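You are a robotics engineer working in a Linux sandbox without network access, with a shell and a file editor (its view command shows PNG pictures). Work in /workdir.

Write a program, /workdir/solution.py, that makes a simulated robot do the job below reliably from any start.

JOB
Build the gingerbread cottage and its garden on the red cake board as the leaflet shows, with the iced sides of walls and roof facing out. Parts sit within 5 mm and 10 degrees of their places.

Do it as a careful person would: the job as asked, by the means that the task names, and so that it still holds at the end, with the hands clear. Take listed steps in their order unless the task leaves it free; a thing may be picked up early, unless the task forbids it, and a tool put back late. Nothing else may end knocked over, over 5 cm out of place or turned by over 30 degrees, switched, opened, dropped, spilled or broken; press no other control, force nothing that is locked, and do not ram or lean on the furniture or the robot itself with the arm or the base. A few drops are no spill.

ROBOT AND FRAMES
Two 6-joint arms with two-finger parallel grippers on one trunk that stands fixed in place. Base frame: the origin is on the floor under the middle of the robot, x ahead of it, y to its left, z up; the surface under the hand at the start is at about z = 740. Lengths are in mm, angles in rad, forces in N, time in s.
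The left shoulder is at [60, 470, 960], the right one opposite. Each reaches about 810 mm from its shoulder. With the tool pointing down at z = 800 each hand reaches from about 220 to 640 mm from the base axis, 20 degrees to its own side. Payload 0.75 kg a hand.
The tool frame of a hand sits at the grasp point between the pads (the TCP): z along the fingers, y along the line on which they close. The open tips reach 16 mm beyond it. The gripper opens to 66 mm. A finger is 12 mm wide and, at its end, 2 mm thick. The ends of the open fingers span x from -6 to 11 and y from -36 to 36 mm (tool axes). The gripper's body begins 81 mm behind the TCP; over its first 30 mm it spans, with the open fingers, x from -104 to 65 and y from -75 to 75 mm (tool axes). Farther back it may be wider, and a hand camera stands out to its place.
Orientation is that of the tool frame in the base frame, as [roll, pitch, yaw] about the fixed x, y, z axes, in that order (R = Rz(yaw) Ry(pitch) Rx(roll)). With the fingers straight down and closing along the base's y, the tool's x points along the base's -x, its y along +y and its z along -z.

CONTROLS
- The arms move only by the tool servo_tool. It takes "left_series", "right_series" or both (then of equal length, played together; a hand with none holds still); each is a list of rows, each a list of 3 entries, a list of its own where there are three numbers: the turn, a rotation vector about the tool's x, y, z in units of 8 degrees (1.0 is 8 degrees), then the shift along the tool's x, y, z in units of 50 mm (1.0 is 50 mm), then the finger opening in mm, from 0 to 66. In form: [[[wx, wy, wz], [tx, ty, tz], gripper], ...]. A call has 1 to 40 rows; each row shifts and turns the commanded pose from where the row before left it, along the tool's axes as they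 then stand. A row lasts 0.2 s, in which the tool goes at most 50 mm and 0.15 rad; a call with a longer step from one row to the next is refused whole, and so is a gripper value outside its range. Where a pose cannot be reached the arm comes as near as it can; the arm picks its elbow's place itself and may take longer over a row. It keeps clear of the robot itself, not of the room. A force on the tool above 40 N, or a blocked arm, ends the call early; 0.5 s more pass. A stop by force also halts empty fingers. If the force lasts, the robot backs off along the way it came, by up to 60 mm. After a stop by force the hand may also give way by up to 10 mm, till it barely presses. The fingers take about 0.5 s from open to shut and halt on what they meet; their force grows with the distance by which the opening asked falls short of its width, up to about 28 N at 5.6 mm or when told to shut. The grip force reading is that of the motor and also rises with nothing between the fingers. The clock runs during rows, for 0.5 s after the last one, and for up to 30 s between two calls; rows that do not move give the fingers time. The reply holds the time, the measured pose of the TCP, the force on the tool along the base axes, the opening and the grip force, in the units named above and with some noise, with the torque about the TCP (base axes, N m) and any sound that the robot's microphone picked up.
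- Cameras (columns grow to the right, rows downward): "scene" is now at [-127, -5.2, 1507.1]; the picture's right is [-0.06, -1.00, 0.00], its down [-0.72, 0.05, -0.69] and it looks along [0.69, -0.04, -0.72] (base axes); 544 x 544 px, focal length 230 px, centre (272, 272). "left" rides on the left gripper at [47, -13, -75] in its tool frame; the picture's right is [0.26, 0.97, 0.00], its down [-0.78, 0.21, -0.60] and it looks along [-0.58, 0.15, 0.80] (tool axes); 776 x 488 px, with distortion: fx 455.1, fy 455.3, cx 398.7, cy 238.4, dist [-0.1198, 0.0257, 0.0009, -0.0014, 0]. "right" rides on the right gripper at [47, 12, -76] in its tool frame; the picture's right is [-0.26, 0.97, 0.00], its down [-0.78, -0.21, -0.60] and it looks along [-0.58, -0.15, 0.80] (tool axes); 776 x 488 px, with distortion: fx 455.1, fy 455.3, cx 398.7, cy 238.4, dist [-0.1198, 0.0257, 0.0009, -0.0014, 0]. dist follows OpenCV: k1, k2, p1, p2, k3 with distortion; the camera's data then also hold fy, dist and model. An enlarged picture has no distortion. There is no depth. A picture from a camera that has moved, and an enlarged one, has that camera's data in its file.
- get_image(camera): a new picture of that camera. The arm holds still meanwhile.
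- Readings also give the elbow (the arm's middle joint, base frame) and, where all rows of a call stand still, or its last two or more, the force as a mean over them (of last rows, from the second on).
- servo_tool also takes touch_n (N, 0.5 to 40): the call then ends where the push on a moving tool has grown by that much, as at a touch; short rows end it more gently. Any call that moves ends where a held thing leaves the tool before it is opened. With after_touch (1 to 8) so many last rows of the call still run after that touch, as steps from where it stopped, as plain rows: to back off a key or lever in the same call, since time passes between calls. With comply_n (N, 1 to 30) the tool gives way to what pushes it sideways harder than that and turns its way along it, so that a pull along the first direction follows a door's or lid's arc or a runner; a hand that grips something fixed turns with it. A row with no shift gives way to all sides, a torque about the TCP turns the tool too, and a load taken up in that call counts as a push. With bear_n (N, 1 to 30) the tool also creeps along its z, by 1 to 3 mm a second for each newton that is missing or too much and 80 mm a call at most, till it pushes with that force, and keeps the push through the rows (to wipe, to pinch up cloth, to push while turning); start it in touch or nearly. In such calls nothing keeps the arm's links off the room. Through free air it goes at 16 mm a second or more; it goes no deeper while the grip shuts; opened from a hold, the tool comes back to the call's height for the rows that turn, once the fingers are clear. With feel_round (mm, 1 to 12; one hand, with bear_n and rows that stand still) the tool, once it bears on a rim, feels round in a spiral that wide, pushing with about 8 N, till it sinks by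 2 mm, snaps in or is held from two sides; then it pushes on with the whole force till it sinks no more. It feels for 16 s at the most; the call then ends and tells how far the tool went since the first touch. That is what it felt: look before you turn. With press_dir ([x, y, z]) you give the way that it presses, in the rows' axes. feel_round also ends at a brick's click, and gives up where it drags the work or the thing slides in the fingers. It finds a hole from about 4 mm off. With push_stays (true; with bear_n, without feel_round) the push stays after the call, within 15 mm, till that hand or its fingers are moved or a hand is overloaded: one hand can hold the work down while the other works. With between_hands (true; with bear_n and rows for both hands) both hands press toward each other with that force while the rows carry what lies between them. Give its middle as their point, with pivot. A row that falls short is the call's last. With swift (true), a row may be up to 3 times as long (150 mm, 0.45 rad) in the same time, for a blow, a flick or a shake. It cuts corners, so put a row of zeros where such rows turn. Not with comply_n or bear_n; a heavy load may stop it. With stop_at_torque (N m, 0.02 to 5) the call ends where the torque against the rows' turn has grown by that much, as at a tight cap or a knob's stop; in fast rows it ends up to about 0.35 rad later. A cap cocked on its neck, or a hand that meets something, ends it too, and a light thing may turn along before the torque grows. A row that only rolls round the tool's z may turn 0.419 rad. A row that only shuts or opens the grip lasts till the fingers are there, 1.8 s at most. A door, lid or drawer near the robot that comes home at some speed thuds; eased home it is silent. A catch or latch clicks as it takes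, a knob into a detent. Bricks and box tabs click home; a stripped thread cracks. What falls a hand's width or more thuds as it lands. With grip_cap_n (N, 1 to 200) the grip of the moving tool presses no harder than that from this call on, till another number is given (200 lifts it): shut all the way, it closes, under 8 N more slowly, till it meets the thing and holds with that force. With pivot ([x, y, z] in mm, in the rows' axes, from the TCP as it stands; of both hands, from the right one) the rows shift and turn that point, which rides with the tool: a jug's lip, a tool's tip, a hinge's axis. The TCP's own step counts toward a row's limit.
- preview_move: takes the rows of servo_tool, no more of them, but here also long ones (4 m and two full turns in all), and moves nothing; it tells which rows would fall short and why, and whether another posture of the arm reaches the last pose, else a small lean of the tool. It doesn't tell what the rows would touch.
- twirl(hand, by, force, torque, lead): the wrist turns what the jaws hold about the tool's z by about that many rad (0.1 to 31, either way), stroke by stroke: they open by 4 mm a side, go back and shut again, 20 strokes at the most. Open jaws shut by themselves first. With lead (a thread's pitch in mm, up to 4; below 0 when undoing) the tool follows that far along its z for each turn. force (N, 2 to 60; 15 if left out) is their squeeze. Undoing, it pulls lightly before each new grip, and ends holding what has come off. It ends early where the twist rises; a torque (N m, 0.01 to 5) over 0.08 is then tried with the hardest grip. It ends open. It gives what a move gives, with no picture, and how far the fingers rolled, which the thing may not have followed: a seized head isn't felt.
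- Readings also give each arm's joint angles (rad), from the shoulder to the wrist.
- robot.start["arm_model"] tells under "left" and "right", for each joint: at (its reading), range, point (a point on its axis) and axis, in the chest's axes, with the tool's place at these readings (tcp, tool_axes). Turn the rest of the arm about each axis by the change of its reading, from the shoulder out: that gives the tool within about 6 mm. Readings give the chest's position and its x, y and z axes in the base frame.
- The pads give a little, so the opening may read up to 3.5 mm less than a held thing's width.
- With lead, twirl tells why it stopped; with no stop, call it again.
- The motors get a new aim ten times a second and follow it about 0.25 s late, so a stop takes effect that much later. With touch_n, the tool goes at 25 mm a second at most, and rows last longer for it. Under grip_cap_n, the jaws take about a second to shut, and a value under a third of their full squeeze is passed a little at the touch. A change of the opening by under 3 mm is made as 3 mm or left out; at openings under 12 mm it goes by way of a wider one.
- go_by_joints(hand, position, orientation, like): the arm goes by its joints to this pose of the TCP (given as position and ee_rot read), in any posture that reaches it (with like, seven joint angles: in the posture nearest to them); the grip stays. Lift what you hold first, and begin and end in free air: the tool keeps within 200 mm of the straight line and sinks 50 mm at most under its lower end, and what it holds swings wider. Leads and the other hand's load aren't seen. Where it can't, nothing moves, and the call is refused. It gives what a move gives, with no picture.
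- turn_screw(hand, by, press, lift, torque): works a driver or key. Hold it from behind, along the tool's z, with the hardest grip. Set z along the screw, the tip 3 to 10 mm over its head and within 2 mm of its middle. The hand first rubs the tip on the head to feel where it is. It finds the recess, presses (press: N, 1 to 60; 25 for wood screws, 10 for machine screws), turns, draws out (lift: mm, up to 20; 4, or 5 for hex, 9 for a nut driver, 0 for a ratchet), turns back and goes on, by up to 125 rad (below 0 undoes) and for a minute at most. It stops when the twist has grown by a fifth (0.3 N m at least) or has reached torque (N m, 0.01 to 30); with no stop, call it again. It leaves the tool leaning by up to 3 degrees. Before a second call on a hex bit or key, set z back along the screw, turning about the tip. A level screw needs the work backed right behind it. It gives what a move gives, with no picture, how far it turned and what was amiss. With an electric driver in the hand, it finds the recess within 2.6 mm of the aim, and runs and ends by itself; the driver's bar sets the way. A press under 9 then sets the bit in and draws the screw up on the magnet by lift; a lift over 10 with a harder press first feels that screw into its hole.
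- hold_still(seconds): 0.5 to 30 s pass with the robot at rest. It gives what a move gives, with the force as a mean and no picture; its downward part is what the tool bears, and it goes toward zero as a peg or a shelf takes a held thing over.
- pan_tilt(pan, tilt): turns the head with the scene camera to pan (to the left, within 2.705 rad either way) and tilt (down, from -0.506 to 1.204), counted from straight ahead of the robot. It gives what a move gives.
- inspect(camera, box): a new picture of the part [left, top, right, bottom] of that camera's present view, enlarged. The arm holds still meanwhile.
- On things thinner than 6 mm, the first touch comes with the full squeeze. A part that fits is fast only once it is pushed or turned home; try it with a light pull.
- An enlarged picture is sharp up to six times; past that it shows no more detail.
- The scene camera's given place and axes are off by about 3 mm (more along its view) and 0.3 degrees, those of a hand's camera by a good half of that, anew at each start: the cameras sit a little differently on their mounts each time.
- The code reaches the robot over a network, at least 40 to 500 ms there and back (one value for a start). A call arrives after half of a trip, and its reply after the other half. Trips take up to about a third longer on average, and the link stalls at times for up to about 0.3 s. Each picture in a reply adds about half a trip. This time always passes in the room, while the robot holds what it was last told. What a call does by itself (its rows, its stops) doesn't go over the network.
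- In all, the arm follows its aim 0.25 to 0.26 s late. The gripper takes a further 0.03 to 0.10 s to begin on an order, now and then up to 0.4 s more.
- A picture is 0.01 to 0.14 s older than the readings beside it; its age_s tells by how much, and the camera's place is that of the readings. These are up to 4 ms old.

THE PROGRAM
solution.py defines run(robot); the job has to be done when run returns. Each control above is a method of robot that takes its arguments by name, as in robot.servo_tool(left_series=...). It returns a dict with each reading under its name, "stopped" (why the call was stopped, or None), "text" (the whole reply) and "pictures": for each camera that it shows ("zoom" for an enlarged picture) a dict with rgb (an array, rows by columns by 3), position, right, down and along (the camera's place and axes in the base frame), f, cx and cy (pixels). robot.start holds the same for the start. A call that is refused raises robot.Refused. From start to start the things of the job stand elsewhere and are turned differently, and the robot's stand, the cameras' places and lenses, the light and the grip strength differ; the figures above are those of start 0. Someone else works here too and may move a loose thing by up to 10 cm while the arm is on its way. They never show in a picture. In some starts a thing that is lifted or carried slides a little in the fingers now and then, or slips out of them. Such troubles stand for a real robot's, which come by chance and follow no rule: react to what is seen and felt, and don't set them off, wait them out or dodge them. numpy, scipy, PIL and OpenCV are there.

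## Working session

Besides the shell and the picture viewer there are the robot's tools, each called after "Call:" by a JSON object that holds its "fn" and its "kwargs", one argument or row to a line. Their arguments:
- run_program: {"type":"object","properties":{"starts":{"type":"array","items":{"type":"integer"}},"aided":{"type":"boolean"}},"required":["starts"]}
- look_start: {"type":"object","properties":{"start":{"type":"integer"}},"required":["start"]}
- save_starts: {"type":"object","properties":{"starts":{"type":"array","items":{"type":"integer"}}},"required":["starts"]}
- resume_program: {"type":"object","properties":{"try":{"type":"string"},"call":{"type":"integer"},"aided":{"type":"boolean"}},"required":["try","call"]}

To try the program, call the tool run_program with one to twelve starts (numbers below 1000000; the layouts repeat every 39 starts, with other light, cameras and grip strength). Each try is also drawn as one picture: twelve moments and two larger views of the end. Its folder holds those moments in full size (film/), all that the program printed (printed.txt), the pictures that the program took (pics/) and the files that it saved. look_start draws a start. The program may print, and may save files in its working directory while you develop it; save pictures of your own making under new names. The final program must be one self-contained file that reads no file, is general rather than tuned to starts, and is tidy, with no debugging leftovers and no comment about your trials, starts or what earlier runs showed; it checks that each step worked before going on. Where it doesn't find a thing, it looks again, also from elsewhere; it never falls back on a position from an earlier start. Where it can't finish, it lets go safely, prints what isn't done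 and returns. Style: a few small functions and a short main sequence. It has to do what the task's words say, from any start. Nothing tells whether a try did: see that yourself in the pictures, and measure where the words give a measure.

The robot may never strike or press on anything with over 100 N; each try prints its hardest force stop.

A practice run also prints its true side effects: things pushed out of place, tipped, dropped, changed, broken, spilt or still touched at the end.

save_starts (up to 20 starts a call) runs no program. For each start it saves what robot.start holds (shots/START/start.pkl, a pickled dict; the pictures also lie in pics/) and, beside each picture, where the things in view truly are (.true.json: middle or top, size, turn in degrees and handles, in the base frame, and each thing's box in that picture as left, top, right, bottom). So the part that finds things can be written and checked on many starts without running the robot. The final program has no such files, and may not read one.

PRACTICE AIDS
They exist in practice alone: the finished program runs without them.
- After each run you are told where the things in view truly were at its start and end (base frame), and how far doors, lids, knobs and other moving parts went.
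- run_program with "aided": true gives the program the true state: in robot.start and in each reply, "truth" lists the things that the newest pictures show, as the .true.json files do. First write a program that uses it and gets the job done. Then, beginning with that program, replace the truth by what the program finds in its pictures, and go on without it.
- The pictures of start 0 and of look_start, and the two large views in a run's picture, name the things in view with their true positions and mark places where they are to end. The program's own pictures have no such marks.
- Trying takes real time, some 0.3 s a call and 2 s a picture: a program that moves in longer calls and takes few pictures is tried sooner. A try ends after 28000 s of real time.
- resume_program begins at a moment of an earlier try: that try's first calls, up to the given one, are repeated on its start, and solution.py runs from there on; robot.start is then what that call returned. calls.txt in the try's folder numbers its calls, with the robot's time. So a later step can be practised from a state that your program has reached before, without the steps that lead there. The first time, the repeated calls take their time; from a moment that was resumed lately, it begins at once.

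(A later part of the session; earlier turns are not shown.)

Call:
{"fn": "run_program", "kwargs": {
  "starts": [0,5,1,8,2,20,12,16,7,3],
  "aided": true
}}

```text
start 0: the program ran to its end; ended at 1909 s after 1186 calls; force stops 0; side effects: none; picture: runs/014_start0/film.png
truly, at the start (base frame, mm): gingerbread side wall middle [440.0, 185.0, 785.0], turned -87.0 degrees; gingerbread side wall middle [494.0, 188.0, 785.0], turned -87.0 degrees; gingerbread door gable middle [656.0, 197.0, 807.0], turned -87.0 degrees; gingerbread window gable middle [710.0, 201.0, 807.0], turned -87.0 degrees; gingerbread roof panel middle [548.0, 191.0, 798.0], turned -87.0 degrees; gingerbread roof panel middle [602.0, 194.0, 798.0], turned -87.0 degrees; gingerbread chimney middle [534.0, 301.0, 771.0], turned -87.0 degrees; tree cookie middle [645.0, -300.0, 788.0], turned -90.0 degrees; tree cookie middle [645.0, -375.0, 788.0], turned -90.0 degrees; tree cookie middle [645.0, -450.0, 788.0], turned -90.0 degrees; lollipop middle [432.0, -262.0, 756.0], turned 172.0 degrees; lollipop middle [720.0, -409.0, 759.0], turned -3.0 degrees; gingerbread fence middle [515.0, -325.0, 770.0], turned -90.0 degrees; gingerbread fence middle [515.0, -425.0, 770.0], turned -90.0 degrees; gumdrop middle [614.0, -336.0, 762.0], turned 156.0 degrees; gumdrop middle [573.0, -359.0, 762.0], turned -88.0 degrees
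truly, at the end (base frame, mm): gingerbread side wall middle [487.0, -54.0, 785.0], turned 178.0 degrees; gingerbread side wall middle [483.0, -144.0, 785.0], turned -3.0 degrees; gingerbread door gable middle [440.0, -98.0, 807.0], turned -93.0 degrees; gingerbread window gable middle [531.0, -102.0, 807.0], turned 88.0 degrees; gingerbread roof panel middle [486.0, -62.0, 834.0], turned 177.0 degrees; gingerbread roof panel middle [484.0, -138.0, 835.0], turned -3.0 degrees; gingerbread chimney middle [485.0, -101.0, 875.0], turned -93.0 degrees; tree cookie middle [519.0, -209.0, 788.0], turned -94.0 degrees; tree cookie middle [460.0, 10.0, 788.0], turned -92.0 degrees; tree cookie middle [530.0, 7.0, 788.0], turned -93.0 degrees; lollipop middle [413.0, -278.0, 747.0], turned 16.0 degrees; lollipop middle [720.0, -409.0, 759.0], turned -3.0 degrees; gingerbread fence middle [515.0, -325.0, 770.0], turned -90.0 degrees; gingerbread fence middle [515.0, -425.0, 770.0], turned -90.0 degrees; gumdrop middle [614.0, -336.0, 762.0], turned 156.0 degrees; gumdrop middle [573.0, -359.0, 762.0], turned -89.0 degrees
Trying again: the side wall has caught on its way in.
Trying again: the side wall has caught on its way in.
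Trying again: the door has caught on its way in.
Trying again: the roof panel has caught on its way in.
Trying again: the tree has caught on its way in.
, part, plan.hold)
  File "solution.py", line 1799, in <lambda>
    g=_ft.wraps(f)(lambda *a,**k: around(f,*a,**k))
                                  ~~~~~~^^^^^^^^^^
  File "solution.py", line 1843, in _named
    try: return f(*a,**k)
                ~^^^^^^^^
  File "solution.py", line 1607, in pick_up
    take(bench, part, hold)
    ~~~~^^^^^^^^^^^^^^^^^^^
  File "solution.py", line 1592, in take
    close_on(bench, part, hold, onlookers)
    ~~~~~~~~^^^^^^^^^^^^^^^^^^^^^^^^^^^^^^
  File "solution.py", line 1576, in close_on
    for back in (22, *(14, 12) * (play < 2), 0, 0, 0):
                      ~~~~~~~~~^~~~~~~~~~~~
TypeError: can't multiply sequence by non-int of type 'numpy.bool'

start 5: the program ran to its end; ended at 999 s after 536 calls; force stops 6, the hardest at 49 N; side effects: none; picture: runs/014_start5/film.png
truly, at the start (base frame, mm): gingerbread side wall middle [440.0, 233.0, 785.0], turned -88.0 degrees; gingerbread side wall middle [494.0, 236.0, 785.0], turned -88.0 degrees; gingerbread door gable middle [656.0, 242.0, 807.0], turned -88.0 degrees; gingerbread window gable middle [709.0, 244.0, 807.0], turned -88.0 degrees; sugar door middle [460.0, 344.0, 773.0], turned 2.0 degrees; gingerbread roof panel middle [548.0, 238.0, 798.0], turned -88.0 degrees; gingerbread roof panel middle [602.0, 240.0, 798.0], turned -88.0 degrees; gingerbread chimney middle [535.0, 347.0, 771.0], turned -88.0 degrees; tree cookie middle [643.0, -259.0, 788.0], turned -91.0 degrees; tree cookie middle [643.0, -334.0, 788.0], turned -91.0 degrees; tree cookie middle [642.0, -409.0, 788.0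], turned -91.0 degrees; gingerbread fence middle [513.0, -283.0, 770.0], turned -91.0 degrees; gingerbread fence middle [512.0, -383.0, 770.0], turned -91.0 degrees; gumdrop middle [473.0, -382.0, 762.0], turned 105.0 degrees; gumdrop middle [473.0, -423.0, 762.0], turned -148.0 degrees; biscuit rack middle [574.0, 264.0, 756.0], turned -88.0 degrees
truly, at the end (base frame, mm): gingerbread side wall middle [628.0, 9.0, 785.0], turned -180.0 degrees; gingerbread side wall middle [629.0, -82.0, 785.0], turned 0.0 degrees; gingerbread door gable middle [583.0, -36.0, 807.0], turned -90.0 degrees; gingerbread window gable middle [581.0, 244.0, 807.0], turned -88.0 degrees; sugar door middle [332.0, 344.0, 771.0], turned 2.0 degrees; gingerbread roof panel middle [418.0, 237.0, 796.0], turned -88.0 degrees; gingerbread roof panel middle [473.0, 239.0, 797.0], turned -88.0 degrees; gingerbread chimney middle [407.0, 346.0, 769.0], turned -88.0 degrees; tree cookie middle [643.0, -259.0, 788.0], turned -91.0 degrees; tree cookie middle [643.0, -334.0, 788.0], turned -91.0 degrees; tree cookie middle [642.0, -409.0, 788.0], turned -91.0 degrees; gingerbread fence middle [513.0, -283.0, 770.0], turned -91.0 degrees; gingerbread fence middle [512.0, -383.0, 770.0], turned -91.0 degrees; biscuit rack middle [445.0, 263.0, 755.0], turned -88.0 degrees; sweets rack middle [573.0, -333.0, 754.0], turned -91.0 degrees
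The board would not slide to its place.
Trying again: no way to bring the window gable to its place.
Trying again: no way to bring the window gable to its place.
Trying again: no way to bring the window gable to its place.
Trying again: no way to bring the window gable to its place.
Trying again: no way to bring the window gable to its place.
Trying again: no way to bring the window gable to its place.
Trying again: no way to bring the window gable to its place.
Trying again: no way to bring the window gable to its place.
Trying again: no way to bring the window gable to its place.
Trying again: no way to bring the window gable to its place.
Trying again: no way to bring the window gable to its place.
Trying again: no way to bring the window gable to its place.
Trying again: no way to bring the window gable to its place.
Trying again: no way to bring the window gable to its place.
Stopped: the window gable could not be set in its place.

start 1: the program ran to its end; ended at 1374 s after 849 calls; force stops 0; side effects: none; picture: runs/014_start1/film.png
truly, at the start (base frame, mm): gingerbread side wall middle [396.0, 198.0, 785.0], turned -96.0 degrees; gingerbread side wall middle [450.0, 192.0, 785.0], turned -96.0 degrees; gingerbread door gable middle [611.0, 174.0, 807.0], turned -96.0 degrees; gingerbread window gable middle [665.0, 168.0, 807.0], turned -96.0 degrees; sugar door middle [434.0, 304.0, 773.0], turned -6.0 degrees; gingerbread roof panel middle [504.0, 186.0, 798.0], turned -96.0 degrees; gingerbread roof panel middle [557.0, 180.0, 798.0], turned -96.0 degrees; gingerbread chimney middle [508.0, 296.0, 771.0], turned -96.0 degrees; tree cookie middle [595.0, -300.0, 788.0], turned -90.0 degrees; tree cookie middle [595.0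, -375.0, 788.0], turned -90.0 degrees; tree cookie middle [595.0, -450.0, 788.0], turned -90.0 degrees; lollipop middle [478.0, -243.0, 748.0], turned -54.0 degrees; lollipop middle [372.0, -416.0, 754.0], turned -135.0 degrees; gingerbread fence middle [465.0, -325.0, 770.0], turned -90.0 degrees; gingerbread fence middle [465.0, -425.0, 770.0], turned -90.0 degrees; gumdrop middle [561.0, -299.0, 762.0], turned 107.0 degrees
truly, at the end (base frame, mm): gingerbread side wall middle [482.0, -51.0, 785.0], turned 179.0 degrees; gingerbread side wall middle [480.0, -141.0, 785.0], turned -1.0 degrees; gingerbread door gable middle [436.0, -96.0, 807.0], turned -91.0 degrees; gingerbread window gable middle [526.0, -97.0, 807.0], turned 90.0 degrees; sugar door middle [412.0, -113.0, 773.0], turned -1.0 degrees; gingerbread roof panel middle [483.0, -59.0, 834.0], turned 179.0 degrees; gingerbread roof panel middle [481.0, -134.0, 834.0], turned -1.0 degrees; gingerbread chimney middle [483.0, -96.0, 875.0], turned -91.0 degrees; tree cookie middle [520.0, -204.0, 788.0], turned -91.0 degrees; tree cookie middle [453.0, 13.0, 788.0], turned -90.0 degrees; tree cookie middle [523.0, 12.0, 788.0], turned -91.0 degrees; lollipop middle [480.0, -252.0, 748.0], turned 89.0 degrees; lollipop middle [372.0, -416.0, 754.0], turned -135.0 degrees; gingerbread fence middle [465.0, -325.0, 770.0], turned -90.0 degrees; gingerbread fence middle [465.0, -425.0, 770.0], turned -90.0 degrees; gumdrop middle [507.0, -459.0, 762.0], turned -32.0 degrees
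Trying again: the door is not where it was thought to be.
Trying again: the door is not to be found.
, part, plan.hold)
  File "solution.py", line 1799, in <lambda>
    g=_ft.wraps(f)(lambda *a,**k: around(f,*a,**k))
                                  ~~~~~~^^^^^^^^^^
  File "solution.py", line 1843, in _named
    try: return f(*a,**k)
                ~^^^^^^^^
  File "solution.py", line 1607, in pick_up
    take(bench, part, hold)
    ~~~~^^^^^^^^^^^^^^^^^^^
  File "solution.py", line 1592, in take
    close_on(bench, part, hold, onlookers)
    ~~~~~~~~^^^^^^^^^^^^^^^^^^^^^^^^^^^^^^
  File "solution.py", line 1576, in close_on
    for back in (22, *(14, 12) * (play < 2), 0, 0, 0):
                      ~~~~~~~~~^~~~~~~~~~~~
TypeError: can't multiply sequence by non-int of type 'numpy.bool'

start 8: the program ran to its end; ended at 1359 s after 850 calls; force stops 0; side effects: none; picture: runs/014_start8/film.png
truly, at the start (base frame, mm): gingerbread side wall middle [395.0, 280.0, 785.0], turned -82.0 degrees; gingerbread side wall middle [448.0, 287.0, 785.0], turned -82.0 degrees; gingerbread door gable middle [609.0, 309.0, 807.0], turned -82.0 degrees; gingerbread window gable middle [662.0, 316.0, 807.0], turned -82.0 degrees; sugar door middle [405.0, 392.0, 773.0], turned 8.0 degrees; gingerbread roof panel middle [502.0, 294.0, 798.0], turned -82.0 degrees; gingerbread roof panel middle [555.0, 301.0, 798.0], turned -82.0 degrees; gingerbread chimney middle [479.0, 402.0, 771.0], turned -82.0 degrees; tree cookie middle [595.0, -193.0, 788.0], turned -88.0 degrees; tree cookie middle [597.0, -268.0, 788.0], turned -88.0 degrees; tree cookie middle [600.0, -343.0, 788.0], turned -88.0 degrees; lollipop middle [565.0, -232.0, 759.0], turned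 -179.0 degrees; lollipop middle [413.0, -303.0, 760.0], turned 70.0 degrees; gingerbread fence middle [466.0, -221.0, 770.0], turned -88.0 degrees; gingerbread fence middle [469.0, -321.0, 770.0], turned -88.0 degrees; gumdrop middle [400.0, -198.0, 762.0], turned -88.0 degrees
truly, at the end (base frame, mm): gingerbread side wall middle [497.0, 74.0, 785.0], turned -178.0 degrees; gingerbread side wall middle [501.0, -16.0, 785.0], turned 2.0 degrees; gingerbread door gable middle [454.0, 27.0, 807.0], turned -88.0 degrees; gingerbread window gable middle [545.0, 30.0, 807.0], turned 92.0 degrees; sugar door middle [430.0, 7.0, 773.0], turned 2.0 degrees; gingerbread roof panel middle [499.0, 66.0, 834.0], turned -178.0 degrees; gingerbread roof panel middle [501.0, -9.0, 834.0], turned 2.0 degrees; gingerbread chimney middle [501.0, 28.0, 875.0], turned 92.0 degrees; tree cookie middle [542.0, -78.0, 788.0], turned -90.0 degrees; tree cookie middle [466.0, 136.0, 788.0], turned -92.0 degrees; tree cookie middle [535.0, 138.0, 788.0], turned -90.0 degrees; lollipop middle [565.0, -232.0, 759.0], turned -179.0 degrees; lollipop middle [413.0, -303.0, 760.0], turned 70.0 degrees; gingerbread fence middle [466.0, -221.0, 770.0], turned -88.0 degrees; gingerbread fence middle [469.0, -321.0, 770.0], turned -88.0 degrees; gumdrop middle [400.0, -198.0, 762.0], turned -88.0 degrees
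Trying again: the door is not where it was thought to be.
, part, plan.hold)
  File "solution.py", line 1799, in <lambda>
    g=_ft.wraps(f)(lambda *a,**k: around(f,*a,**k))
                                  ~~~~~~^^^^^^^^^^
  File "solution.py", line 1843, in _named
    try: return f(*a,**k)
                ~^^^^^^^^
  File "solution.py", line 1607, in pick_up
    take(bench, part, hold)
    ~~~~^^^^^^^^^^^^^^^^^^^
  File "solution.py", line 1592, in take
    close_on(bench, part, hold, onlookers)
    ~~~~~~~~^^^^^^^^^^^^^^^^^^^^^^^^^^^^^^
  File "solution.py", line 1576, in close_on
    for back in (22, *(14, 12) * (play < 2), 0, 0, 0):
                      ~~~~~~~~~^~~~~~~~~~~~
TypeError: can't multiply sequence by non-int of type 'numpy.bool'

start 2: the program ran to its end; ended at 1534 s after 939 calls; force stops 0; side effects: none; picture: runs/014_start2/film.png
truly, at the start (base frame, mm): gingerbread side wall middle [344.0, 174.0, 785.0], turned -87.0 degrees; gingerbread side wall middle [398.0, 177.0, 785.0], turned -87.0 degrees; gingerbread door gable middle [559.0, 187.0, 807.0], turned -87.0 degrees; gingerbread window gable middle [613.0, 190.0, 807.0], turned -87.0 degrees; sugar door middle [362.0, 285.0, 773.0], turned 3.0 degrees; gingerbread roof panel middle [451.0, 180.0, 798.0], turned -87.0 degrees; gingerbread roof panel middle [505.0, 184.0, 798.0], turned -87.0 degrees; gingerbread chimney middle [437.0, 290.0, 771.0], turned -87.0 degrees; tree cookie middle [538.0, -300.0, 788.0], turned -89.0 degrees; tree cookie middle [540.0, -375.0, 788.0], turned -89.0 degrees; tree cookie middle [541.0, -450.0, 788.0], turned -89.0 degrees; lollipop middle [503.0, -302.0, 759.0], turned 148.0 degrees; lollipop middle [496.0, -375.0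, 759.0], turned 146.0 degrees; gingerbread fence middle [408.0, -328.0, 770.0], turned -89.0 degrees; gingerbread fence middle [411.0, -428.0, 770.0], turned -89.0 degrees; gumdrop middle [365.0, -323.0, 762.0], turned -48.0 degrees
truly, at the end (base frame, mm): gingerbread side wall middle [480.0, -50.0, 785.0], turned 178.0 degrees; gingerbread side wall middle [479.0, -140.0, 785.0], turned -2.0 degrees; gingerbread door gable middle [434.0, -92.0, 807.0], turned -91.0 degrees; gingerbread window gable middle [524.0, -96.0, 807.0], turned 89.0 degrees; sugar door middle [410.0, -112.0, 773.0], turned -1.0 degrees; gingerbread roof panel middle [479.0, -56.0, 834.0], turned 178.0 degrees; gingerbread roof panel middle [478.0, -132.0, 835.0], turned -2.0 degrees; gingerbread chimney middle [478.0, -94.0, 876.0], turned -92.0 degrees; tree cookie middle [518.0, -203.0, 788.0], turned -90.0 degrees; tree cookie middle [451.0, 14.0, 788.0], turned 90.0 degrees; tree cookie middle [521.0, 12.0, 788.0], turned -92.0 degrees; lollipop middle [388.0, 2.0, 783.0], turned 129.0 degrees; lollipop middle [496.0, -375.0, 759.0], turned 146.0 degrees; gingerbread fence middle [408.0, -328.0, 770.0], turned -89.0 degrees; gingerbread fence middle [411.0, -428.0, 770.0], turned -89.0 degrees; gumdrop middle [573.0, -398.0, 762.0], turned 144.0 degrees
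Trying again: the roof panel has caught on its way in.
, part, plan.hold)
  File "solution.py", line 1799, in <lambda>
    g=_ft.wraps(f)(lambda *a,**k: around(f,*a,**k))
                                  ~~~~~~^^^^^^^^^^
  File "solution.py", line 1843, in _named
    try: return f(*a,**k)
                ~^^^^^^^^
  File "solution.py", line 1607, in pick_up
    take(bench, part, hold)
    ~~~~^^^^^^^^^^^^^^^^^^^
  File "solution.py", line 1592, in take
    close_on(bench, part, hold, onlookers)
    ~~~~~~~~^^^^^^^^^^^^^^^^^^^^^^^^^^^^^^
  File "solution.py", line 1576, in close_on
    for back in (22, *(14, 12) * (play < 2), 0, 0, 0):
                      ~~~~~~~~~^~~~~~~~~~~~
TypeError: can't multiply sequence by non-int of type 'numpy.bool'

start 20: the program ran to its end; ended at 1241 s after 725 calls; force stops 6, the hardest at 40 N; side effects: cottage door is still touched; picture: runs/014_start20/film.png
truly, at the start (base frame, mm): gingerbread side wall middle [342.0, 321.0, 785.0], turned -81.0 degrees; gingerbread side wall middle [396.0, 330.0, 785.0], turned -81.0 degrees; gingerbread door gable middle [556.0, 354.0, 807.0], turned -81.0 degrees; gingerbread window gable middle [609.0, 362.0, 807.0], turned -81.0 degrees; sugar door middle [351.0, 434.0, 773.0], turned 9.0 degrees; gingerbread roof panel middle [449.0, 338.0, 798.0], turned -81.0 degrees; gingerbread roof panel middle [503.0, 346.0, 798.0], turned -81.0 degrees; gingerbread chimney middle [425.0, 445.0, 771.0], turned -81.0 degrees; tree cookie middle [551.0, -173.0, 788.0], turned -98.0 degrees; tree cookie middle [540.0, -247.0, 788.0], turned -98.0 degrees; tree cookie middle [529.0, -321.0, 788.0], turned -98.0 degrees; lollipop middle [456.0, -150.0, 759.0], turned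 40.0 degrees; lollipop middle [323.0, -284.0, 759.0], turned 156.0 degrees; gingerbread fence middle [418.0, -179.0, 770.0], turned -98.0 degrees; gingerbread fence middle [404.0, -277.0, 770.0], turned -98.0 degrees; gumdrop middle [413.0, -113.0, 762.0], turned -45.0 degrees
truly, at the end (base frame, mm): gingerbread side wall middle [493.0, 118.0, 785.0], turned -179.0 degrees; gingerbread side wall middle [495.0, 28.0, 785.0], turned 1.0 degrees; gingerbread door gable middle [449.0, 72.0, 807.0], turned -89.0 degrees; gingerbread window gable middle [539.0, 74.0, 807.0], turned 91.0 degrees; sugar door middle [295.0, 471.0, 989.0], turned 179.0 degrees; gingerbread roof panel middle [449.0, 337.0, 798.0], turned -81.0 degrees; gingerbread roof panel middle [503.0, 346.0, 798.0], turned -81.0 degrees; gingerbread chimney middle [425.0, 445.0, 771.0], turned -81.0 degrees; tree cookie middle [551.0, -173.0, 788.0], turned -98.0 degrees; tree cookie middle [540.0, -247.0, 788.0], turned -98.0 degrees; tree cookie middle [529.0, -321.0, 788.0], turned -98.0 degrees; lollipop middle [456.0, -150.0, 759.0], turned 40.0 degrees; lollipop middle [323.0, -284.0, 759.0], turned 156.0 degrees; gingerbread fence middle [418.0, -179.0, 770.0], turned -98.0 degrees; gingerbread fence middle [404.0, -277.0, 770.0], turned -98.0 degrees; gumdrop middle [413.0, -113.0, 762.0], turned -45.0 degrees
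The rack would not slide to its place.
Trying again: the door is not where it was thought to be.
Trying again: the door is not where it was thought to be.
Trying again: the door is not to be found.
Trying again: the door is not to be found.
Trying again: the door is not to be found.
Trying again: the door is not to be found.
Trying again: the door is not to be found.
Trying again: the door is not where it was thought to be.
Trying again: too far for the left arm.
Trying again: the door has caught on its way in.
Trying again: the door has caught on its way in.
Stopped: the door could not be set in its place.

start 12: the program ran to its end; ended at 1271 s after 878 calls; force stops 0; side effects: none; picture: runs/014_start12/film.png
truly, at the start (base frame, mm): gingerbread side wall middle [292.0, 281.0, 785.0], turned -84.0 degrees; gingerbread side wall middle [346.0, 286.0, 785.0], turned -84.0 degrees; gingerbread door gable middle [507.0, 303.0, 807.0], turned -84.0 degrees; gingerbread window gable middle [561.0, 309.0, 807.0], turned -84.0 degrees; sugar door middle [306.0, 393.0, 773.0], turned 6.0 degrees; gingerbread roof panel middle [400.0, 292.0, 798.0], turned -84.0 degrees; gingerbread roof panel middle [454.0, 298.0, 798.0], turned -84.0 degrees; gingerbread chimney middle [381.0, 401.0, 771.0], turned -84.0 degrees; tree cookie middle [495.0, -200.0, 788.0], turned -90.0 degrees; tree cookie middle [495.0, -275.0, 788.0], turned -90.0 degrees; tree cookie middle [495.0, -350.0, 788.0], turned -90.0 degrees; lollipop middle [406.0, -172.0, 759.0], turned 99.0 degrees; lollipop middle [542.0, -369.0, 759.0], turned -3.0 degrees; gingerbread fence middle [365.0, -225.0, 770.0], turned -90.0 degrees; gingerbread fence middle [365.0, -325.0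, 770.0], turned -90.0 degrees; gumdrop middle [435.0, -244.0, 762.0], turned 103.0 degrees
truly, at the end (base frame, mm): gingerbread side wall middle [480.0, 60.0, 785.0], turned -179.0 degrees; gingerbread side wall middle [480.0, -30.0, 785.0], turned 1.0 degrees; gingerbread door gable middle [435.0, 14.0, 807.0], turned -90.0 degrees; gingerbread window gable middle [525.0, 15.0, 807.0], turned 90.0 degrees; sugar door middle [412.0, -4.0, 773.0], turned -1.0 degrees; gingerbread roof panel middle [479.0, 52.0, 834.0], turned -180.0 degrees; gingerbread roof panel middle [479.0, -23.0, 834.0], turned 0.0 degrees; gingerbread chimney middle [479.0, 14.0, 875.0], turned 90.0 degrees; tree cookie middle [520.0, -93.0, 788.0], turned -91.0 degrees; tree cookie middle [451.0, 123.0, 788.0], turned -92.0 degrees; tree cookie middle [520.0, 122.0, 788.0], turned -93.0 degrees; lollipop middle [406.0, -172.0, 759.0], turned 99.0 degrees; lollipop middle [542.0, -369.0, 759.0], turned -3.0 degrees; gingerbread fence middle [365.0, -225.0, 770.0], turned -90.0 degrees; gingerbread fence middle [365.0, -325.0, 770.0], turned -90.0 degrees; gumdrop middle [435.0, -244.0, 762.0], turned 103.0 degrees
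Trying again: the door has caught on its way in.
Trying again: the chimney has caught on its way in.
Trying again: the chimney has caught on its way in.
, part, plan.hold)
  File "solution.py", line 1799, in <lambda>
    g=_ft.wraps(f)(lambda *a,**k: around(f,*a,**k))
                                  ~~~~~~^^^^^^^^^^
  File "solution.py", line 1843, in _named
    try: return f(*a,**k)
                ~^^^^^^^^
  File "solution.py", line 1607, in pick_up
    take(bench, part, hold)
    ~~~~^^^^^^^^^^^^^^^^^^^
  File "solution.py", line 1592, in take
    close_on(bench, part, hold, onlookers)
    ~~~~~~~~^^^^^^^^^^^^^^^^^^^^^^^^^^^^^^
  File "solution.py", line 1576, in close_on
    for back in (22, *(14, 12) * (play < 2), 0, 0, 0):
                      ~~~~~~~~~^~~~~~~~~~~~
TypeError: can't multiply sequence by non-int of type 'numpy.bool'

start 16: the program ran to its end; ended at 639 s after 418 calls; force stops 0; side effects: cottage door is still touched; picture: runs/014_start16/film.png
truly, at the start (base frame, mm): gingerbread side wall middle [293.0, 125.0, 785.0], turned -89.0 degrees; gingerbread side wall middle [347.0, 126.0, 785.0], turned -89.0 degrees; gingerbread door gable middle [509.0, 130.0, 807.0], turned -89.0 degrees; gingerbread window gable middle [563.0, 132.0, 807.0], turned -89.0 degrees; sugar door middle [316.0, 236.0, 773.0], turned 1.0 degrees; gingerbread roof panel middle [401.0, 128.0, 798.0], turned -89.0 degrees; gingerbread roof panel middle [455.0, 129.0, 798.0], turned -89.0 degrees; gingerbread chimney middle [391.0, 237.0, 771.0], turned -89.0 degrees; tree cookie middle [495.0, -350.0, 788.0], turned -90.0 degrees; tree cookie middle [495.0, -425.0, 788.0], turned -90.0 degrees; tree cookie middle [495.0, -500.0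, 788.0], turned -90.0 degrees; lollipop middle [419.0, -360.0, 759.0], turned -56.0 degrees; lollipop middle [395.0, -536.0, 759.0], turned 90.0 degrees; gingerbread fence middle [365.0, -375.0, 770.0], turned -90.0 degrees; gingerbread fence middle [365.0, -475.0, 770.0], turned -90.0 degrees; gumdrop middle [467.0, -384.0, 762.0], turned -151.0 degrees
truly, at the end (base frame, mm): gingerbread side wall middle [480.0, -89.0, 785.0], turned -180.0 degrees; gingerbread side wall middle [481.0, -180.0, 785.0], turned 0.0 degrees; gingerbread door gable middle [436.0, -135.0, 807.0], turned -90.0 degrees; gingerbread window gable middle [526.0, -134.0, 807.0], turned 90.0 degrees; sugar door middle [307.0, 473.0, 992.0], turned 0.0 degrees; gingerbread roof panel middle [401.0, 128.0, 798.0], turned -89.0 degrees; gingerbread roof panel middle [455.0, 129.0, 798.0], turned -89.0 degrees; gingerbread chimney middle [391.0, 237.0, 771.0], turned -89.0 degrees; tree cookie middle [495.0, -350.0, 788.0], turned -90.0 degrees; tree cookie middle [495.0, -425.0, 788.0], turned -90.0 degrees; tree cookie middle [495.0, -500.0, 788.0], turned -90.0 degrees; lollipop middle [419.0, -360.0, 759.0], turned -56.0 degrees; lollipop middle [395.0, -536.0, 759.0], turned 90.0 degrees; gingerbread fence middle [365.0, -375.0, 770.0], turned -90.0 degrees; gingerbread fence middle [365.0, -475.0, 770.0], turned -90.0 degrees; gumdrop middle [467.0, -384.0, 762.0], turned -151.0 degrees
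Trying again: the door has caught on its way in.
Trying again: no way to bring the door to its place.
Trying again: no way to bring the door to its place.
Trying again: no way to bring the door to its place.
Trying again: no way to bring the door to its place.
Trying again: no way to bring the door to its place.
Trying again: no way to bring the door to its place.
Trying again: no way to bring the door to its place.
Trying again: no way to bring the door to its place.
Trying again: no way to bring the door to its place.
Trying again: no way to bring the door to its place.
Trying again: no way to bring the door to its place.
Trying again: no way to bring the door to its place.
Stopped: the door could not be set in its place.

start 7: the program ran to its end; ended at 1358 s after 983 calls; force stops 1, the hardest at 40 N; side effects: cottage lolly is still touched; picture: runs/014_start7/film.png
truly, at the start (base frame, mm): gingerbread side wall middle [390.0, 230.0, 785.0], turned -90.0 degrees; gingerbread side wall middle [444.0, 230.0, 785.0], turned -90.0 degrees; gingerbread door gable middle [606.0, 230.0, 807.0], turned -90.0 degrees; gingerbread window gable middle [660.0, 230.0, 807.0], turned -90.0 degrees; sugar door middle [415.0, 340.0, 773.0], turned 0.0 degrees; gingerbread roof panel middle [498.0, 230.0, 798.0], turned -90.0 degrees; gingerbread roof panel middle [552.0, 230.0, 798.0], turned -90.0 degrees; gingerbread chimney middle [490.0, 340.0, 771.0], turned -90.0 degrees; tree cookie middle [595.0, -250.0, 788.0], turned -90.0 degrees; tree cookie middle [595.0, -325.0, 788.0], turned -90.0 degrees; tree cookie middle [595.0, -400.0, 788.0], turned -90.0 degrees; lollipop middle [550.0, -206.0, 771.0], turned 99.0 degrees; lollipop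 middle [539.0, -315.0, 759.0], turned 6.0 degrees; gingerbread fence middle [465.0, -275.0, 770.0], turned -90.0 degrees; gingerbread fence middle [465.0, -375.0, 770.0], turned -90.0 degrees; gumdrop middle [421.0, -244.0, 762.0], turned -136.0 degrees
truly, at the end (base frame, mm): gingerbread side wall middle [494.0, -5.0, 785.0], turned 180.0 degrees; gingerbread side wall middle [494.0, -95.0, 785.0], turned 0.0 degrees; gingerbread door gable middle [450.0, -50.0, 807.0], turned -90.0 degrees; gingerbread window gable middle [540.0, -50.0, 807.0], turned 90.0 degrees; sugar door middle [425.0, -68.0, 773.0], turned 1.0 degrees; gingerbread roof panel middle [495.0, -12.0, 834.0], turned -180.0 degrees; gingerbread roof panel middle [494.0, -88.0, 834.0], turned 0.0 degrees; gingerbread chimney middle [496.0, -51.0, 875.0], turned -90.0 degrees; tree cookie middle [533.0, -157.0, 788.0], turned -90.0 degrees; tree cookie middle [464.0, 59.0, 788.0], turned -91.0 degrees; tree cookie middle [535.0, 59.0, 788.0], turned -90.0 degrees; lollipop middle [550.0, -206.0, 771.0], turned 99.0 degrees; lollipop middle [315.0, -472.0, 979.0], turned -69.0 degrees; gingerbread fence middle [465.0, -275.0, 770.0], turned -90.0 degrees; gingerbread fence middle [465.0, -375.0, 770.0], turned -90.0 degrees; gumdrop middle [421.0, -244.0, 762.0], turned -136.0 degrees
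Trying again: stopped in row 5 (left hand): the force on the tool passed its limit at 40 N (the readings are from after the stop); the commanded pose is now the measured one.
Trying again: too far for the right arm.
Trying again: too far for the right arm.
Trying again: too far for the right arm.
Trying again: too far for the right arm.
Trying again: too far for the right arm.
Trying again: too far for the right arm.
Trying again: too far for the right arm.
Trying again: too far for the right arm.
Trying again: too far for the right arm.
Trying again: too far for the right arm.
Trying again: too far for the right arm.
Trying again: too far for the right arm.
Trying again: too far for the right arm.
Stopped: the lollipop could not be set in its place.

start 3: the program ran to its end; ended at 1481 s after 923 calls; force stops 0; side effects: cottage chimney broken; cottage lolly is still touched; picture: runs/014_start3/film.png
truly, at the start (base frame, mm): gingerbread side wall middle [340.0, 180.0, 785.0], turned -90.0 degrees; gingerbread side wall middle [394.0, 180.0, 785.0], turned -90.0 degrees; gingerbread door gable middle [556.0, 180.0, 807.0], turned -90.0 degrees; gingerbread window gable middle [610.0, 180.0, 807.0], turned -90.0 degrees; sugar door middle [365.0, 290.0, 773.0], turned 0.0 degrees; gingerbread roof panel middle [448.0, 180.0, 798.0], turned -90.0 degrees; gingerbread roof panel middle [502.0, 180.0, 798.0], turned -90.0 degrees; gingerbread chimney middle [320.0, 282.0, 771.0], turned -6.0 degrees; tree cookie middle [553.0, -298.0, 788.0], turned -92.0 degrees; tree cookie middle [550.0, -373.0, 788.0], turned -92.0 degrees; tree cookie middle [547.0, -448.0, 788.0], turned -92.0 degrees; lollipop middle [458.0, -283.0, 759.0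], turned 60.0 degrees; lollipop middle [334.0, -370.0, 757.0], turned -125.0 degrees; gingerbread fence middle [422.0, -318.0, 770.0], turned -92.0 degrees; gingerbread fence middle [418.0, -418.0, 770.0], turned -92.0 degrees; gumdrop middle [393.0, -259.0, 762.0], turned 133.0 degrees
truly, at the end (base frame, mm): gingerbread side wall middle [491.0, -47.0, 785.0], turned -179.0 degrees; gingerbread side wall middle [492.0, -137.0, 785.0], turned 1.0 degrees; gingerbread door gable middle [446.0, -92.0, 807.0], turned -89.0 degrees; gingerbread window gable middle [536.0, -91.0, 807.0], turned 91.0 degrees; sugar door middle [422.0, -112.0, 773.0], turned 0.0 degrees; gingerbread roof panel middle [491.0, -54.0, 834.0], turned -179.0 degrees; gingerbread roof panel middle [491.0, -130.0, 834.0], turned 1.0 degrees; gingerbread chimney middle [491.0, -92.0, 876.0], turned -92.0 degrees; tree cookie middle [461.0, 16.0, 788.0], turned 91.0 degrees; tree cookie middle [531.0, 16.0, 788.0], turned -90.0 degrees; lollipop middle [458.0, -283.0, 759.0], turned 60.0 degrees; lollipop middle [363.0, -59.0, 829.0], turned -120.0 degrees; gingerbread fence middle [422.0, -318.0, 770.0], turned -92.0 degrees; gingerbread fence middle [418.0, -418.0, 770.0], turned -92.0 degrees; iced cake board middle [446.0, -93.0, 754.0], turned -90.0 degrees; biscuit rack middle [446.0, 208.0, 756.0], turned -90.0 degrees
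Trying again: the roof panel has caught on its way in.
 File "solution.py", line 1799, in <lambda>
    g=_ft.wraps(f)(lambda *a,**k: around(f,*a,**k))
                                  ~~~~~~^^^^^^^^^^
  File "solution.py", line 1843, in _named
    try: return f(*a,**k)
                ~^^^^^^^^
  File "solution.py", line 1615, in hand_over
    take(bench, part, hold, [giver])
    ~~~~^^^^^^^^^^^^^^^^^^^^^^^^^^^^
  File "solution.py", line 1592, in take
    close_on(bench, part, hold, onlookers)
    ~~~~~~~~^^^^^^^^^^^^^^^^^^^^^^^^^^^^^^
  File "solution.py", line 1576, in close_on
    for back in (22, *(14, 12) * (play < 2), 0, 0, 0):
                      ~~~~~~~~~^~~~~~~~~~~~
TypeError: can't multiply sequence by non-int of type 'numpy.bool'
```

```bash
cd /workdir; for s in 0 1 2 3 5 7 8 12 16 20; do echo "--- $s"; grep -E "=====|!!|drag|END" runs/014_start$s/dev.log | cut -c1-110 | grep -v "File\|line " | awk '!/=====/{print;next}{printf "%s %s%s | ", $4,$5,($6 ~ /s$/)?" "$6:" "$7}END{print ""}'; done 2>&1 | head -90
```

```text
--- 0
[68 196s] drag board
[92 256s] drag board
0 side 110s | 1 side 180s | [321 589s] drag rack
2 door 77s | 3 window 142s | 4 door 348s | 5 roof 187s | 6 roof 84s | 7 chimney 73s | 8 tree 148s | 9 tree 80s | 10 tree 112s | else '-----',i,part.name,f"  | [1186 1909s] END cpu 261.490622038

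--- 1
[62 154s] drag board
0 side 79s | 1 side 102s | [202 388s] drag rack
2 door 82s | 3 window 125s | 4 door 199s | 5 roof 81s | 6 roof 83s | 7 chimney 80s | 8 tree 116s | 9 tree 78s | 10 tree 68s | else '-----',i,part.name,f"  | [849 1374s] END cpu 190.315809203

--- 2
[78 201s] drag board
0 side 69s | 1 side 135s | [238 467s] drag rack
2 door 68s | 3 window 134s | 4 door 175s | 5 roof 86s | 6 roof 131s | 7 chimney 69s | 8 tree 120s | 9 tree 88s | 10 tree 65s | 11 lollipop 68s | else '-----',i,part.name,f"  | [939 1534s] END cpu 204.980767834

--- 3
[77 203s] drag board
0 side 77s | 1 side 118s | [233 450s] drag rack
2 door 77s | 3 window 118s | 4 door 164s | 5 roof 80s | 6 roof 118s | 7 chimney 114s | 8 tree 118s | 9 tree 78s | 10 tree 67s | else '-----',i,part.name,f"  | [923 1480s] END cpu 200.545787617

--- 5
[66 183s] drag board
[96 238s] !! ['stopped in row 1 (right hand): the force on the tool passed its limit at 40 N (the readings are
[98 242s] SETBACK drag stopped in row 1 (right hand): the force on the tool passed its limit at 40 N (the read
[100 250s] drag board
[128 292s] !! ['stopped in row 1 (right hand): the force on the tool passed its limit at 49 N (the readings ar
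[130 297s] SETBACK drag stopped in row 1 (right hand): the force on the tool passed its limit at 49 N (the rea
[132 305s] drag board
[158 344s] !! ['stopped in row 1 (right hand): the force on the tool passed its limit at 40 N (the readings ar
[160 349s] SETBACK drag stopped in row 1 (right hand): the force on the tool passed its limit at 40 N (the rea
[162 357s] drag board
[188 398s] !! ['stopped in row 1 (right hand): the force on the tool passed its limit at 49 N (the readings ar
[190 402s] SETBACK drag stopped in row 1 (right hand): the force on the tool passed its limit at 49 N (the rea
[192 410s] drag board
[220 451s] !! ['stopped in row 1 (right hand): the force on the tool passed its limit at 47 N (the readings ar
[222 456s] SETBACK drag stopped in row 1 (right hand): the force on the tool passed its limit at 47 N (the rea
[224 464s] drag board
[252 507s] !! ['stopped in row 1 (right hand): the force on the tool passed its limit at 42 N (the readings ar
[254 511s] SETBACK drag stopped in row 1 (right hand): the force on the tool passed its limit at 42 N (the rea
0 side 149s | 1 side 114s | [408 782s] drag rack
2 door 120s | [536 998s] END cpu 123.759945917

--- 7
[80 171s] drag board
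0 side 83s | 1 side 109s | [257 416s] drag rack
2 door 55s | [379 584s] !! ['stopped in row 5 (left hand): the force on the tool passed its limit at 40 N (the readings are
3 window 124s | 4 door 159s | 5 roof 98s | 6 roof 79s | 7 chimney 77s | 8 tree 97s | 9 tree 100s | 10 tree 66s | [983 1358s] END cpu 211.056230493

--- 8
[62 156s] drag board
0 side 62s | 1 side 99s | [193 375s] drag rack
2 door 70s | 3 window 138s | 4 door 134s | 5 roof 101s | 6 roof 78s | 7 chimney 105s | 8 tree 106s | 9 tree 120s | 10 tree 73s | else '-----',i,part.name,f"  | [850 1359s] END cpu 170.980356431

--- 12
0 side 66s | 1 side 95s | 2 door 66s | 3 window 124s | 4 door 145s | 5 roof 91s | 6 roof 77s | 7 chimney 169s | 8 tree 106s | 9 tree 98s | 10 tree 74s | else '-----',i,part.name,f"  | [878 1270s] END cpu 178.207941422

--- 16
0 side 77s | 1 side 100s | 2 door 63s | 3 window 122s | [418 639s] END cpu 162.592880486

--- 20
[63 159s] drag board
0 side 67s | 1 side 78s | [185 359s] drag rack
[201 385s] !! ['stopped in row 2 (left hand): the force on the tool passed its limit at 40 N (the readings are
[202 388s] SETBACK drag stopped in row 2 (left hand): the force on the tool passed its limit at 40 N (the read
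[204 392s] drag rack
[219 413s] !! ['stopped in row 2 (left hand): the force on the tool passed its limit at 40 N (the readings are
[220 416s] SETBACK drag stopped in row 2 (left hand): the force on the tool passed its limit at 40 N (the read
[222 420s] drag rack
[236 440s] !! ['stopped in row 2 (left hand): the force on the tool passed its limit at 40 N (the readings are
[237 443s] SETBACK drag stopped in row 2 (left hand): the force on the tool passed its limit at 40 N (the read
[239 447s] drag rack
[254 467s] !! ['stopped in row 3 (left hand): the force on the tool passed its limit at 40 N (the readings are
[255 470s] SETBACK drag stopped in row 3 (left hand): the force on the tool passed its limit at 40 N (the read
[257 475s] drag rack
[270 493s] !! ['stopped in row 2 (left hand): the force on the tool passed its limit at 40 N (the readings are
[271 496s] SETBACK drag stopped in row 2 (left hand): the force on the tool passed its limit at 40 N (the read
[273 500s] drag rack
[286 518s] !! ['stopped in row 2 (left hand): the force on the tool passed its limit at 40 N (the readings are
[287 521s] SETBACK drag stopped in row 2 (left hand): the force on the tool passed its limit at 40 N (the read
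2 door 78s | 3 window 176s | [725 1241s] END cpu 225.903421686
```

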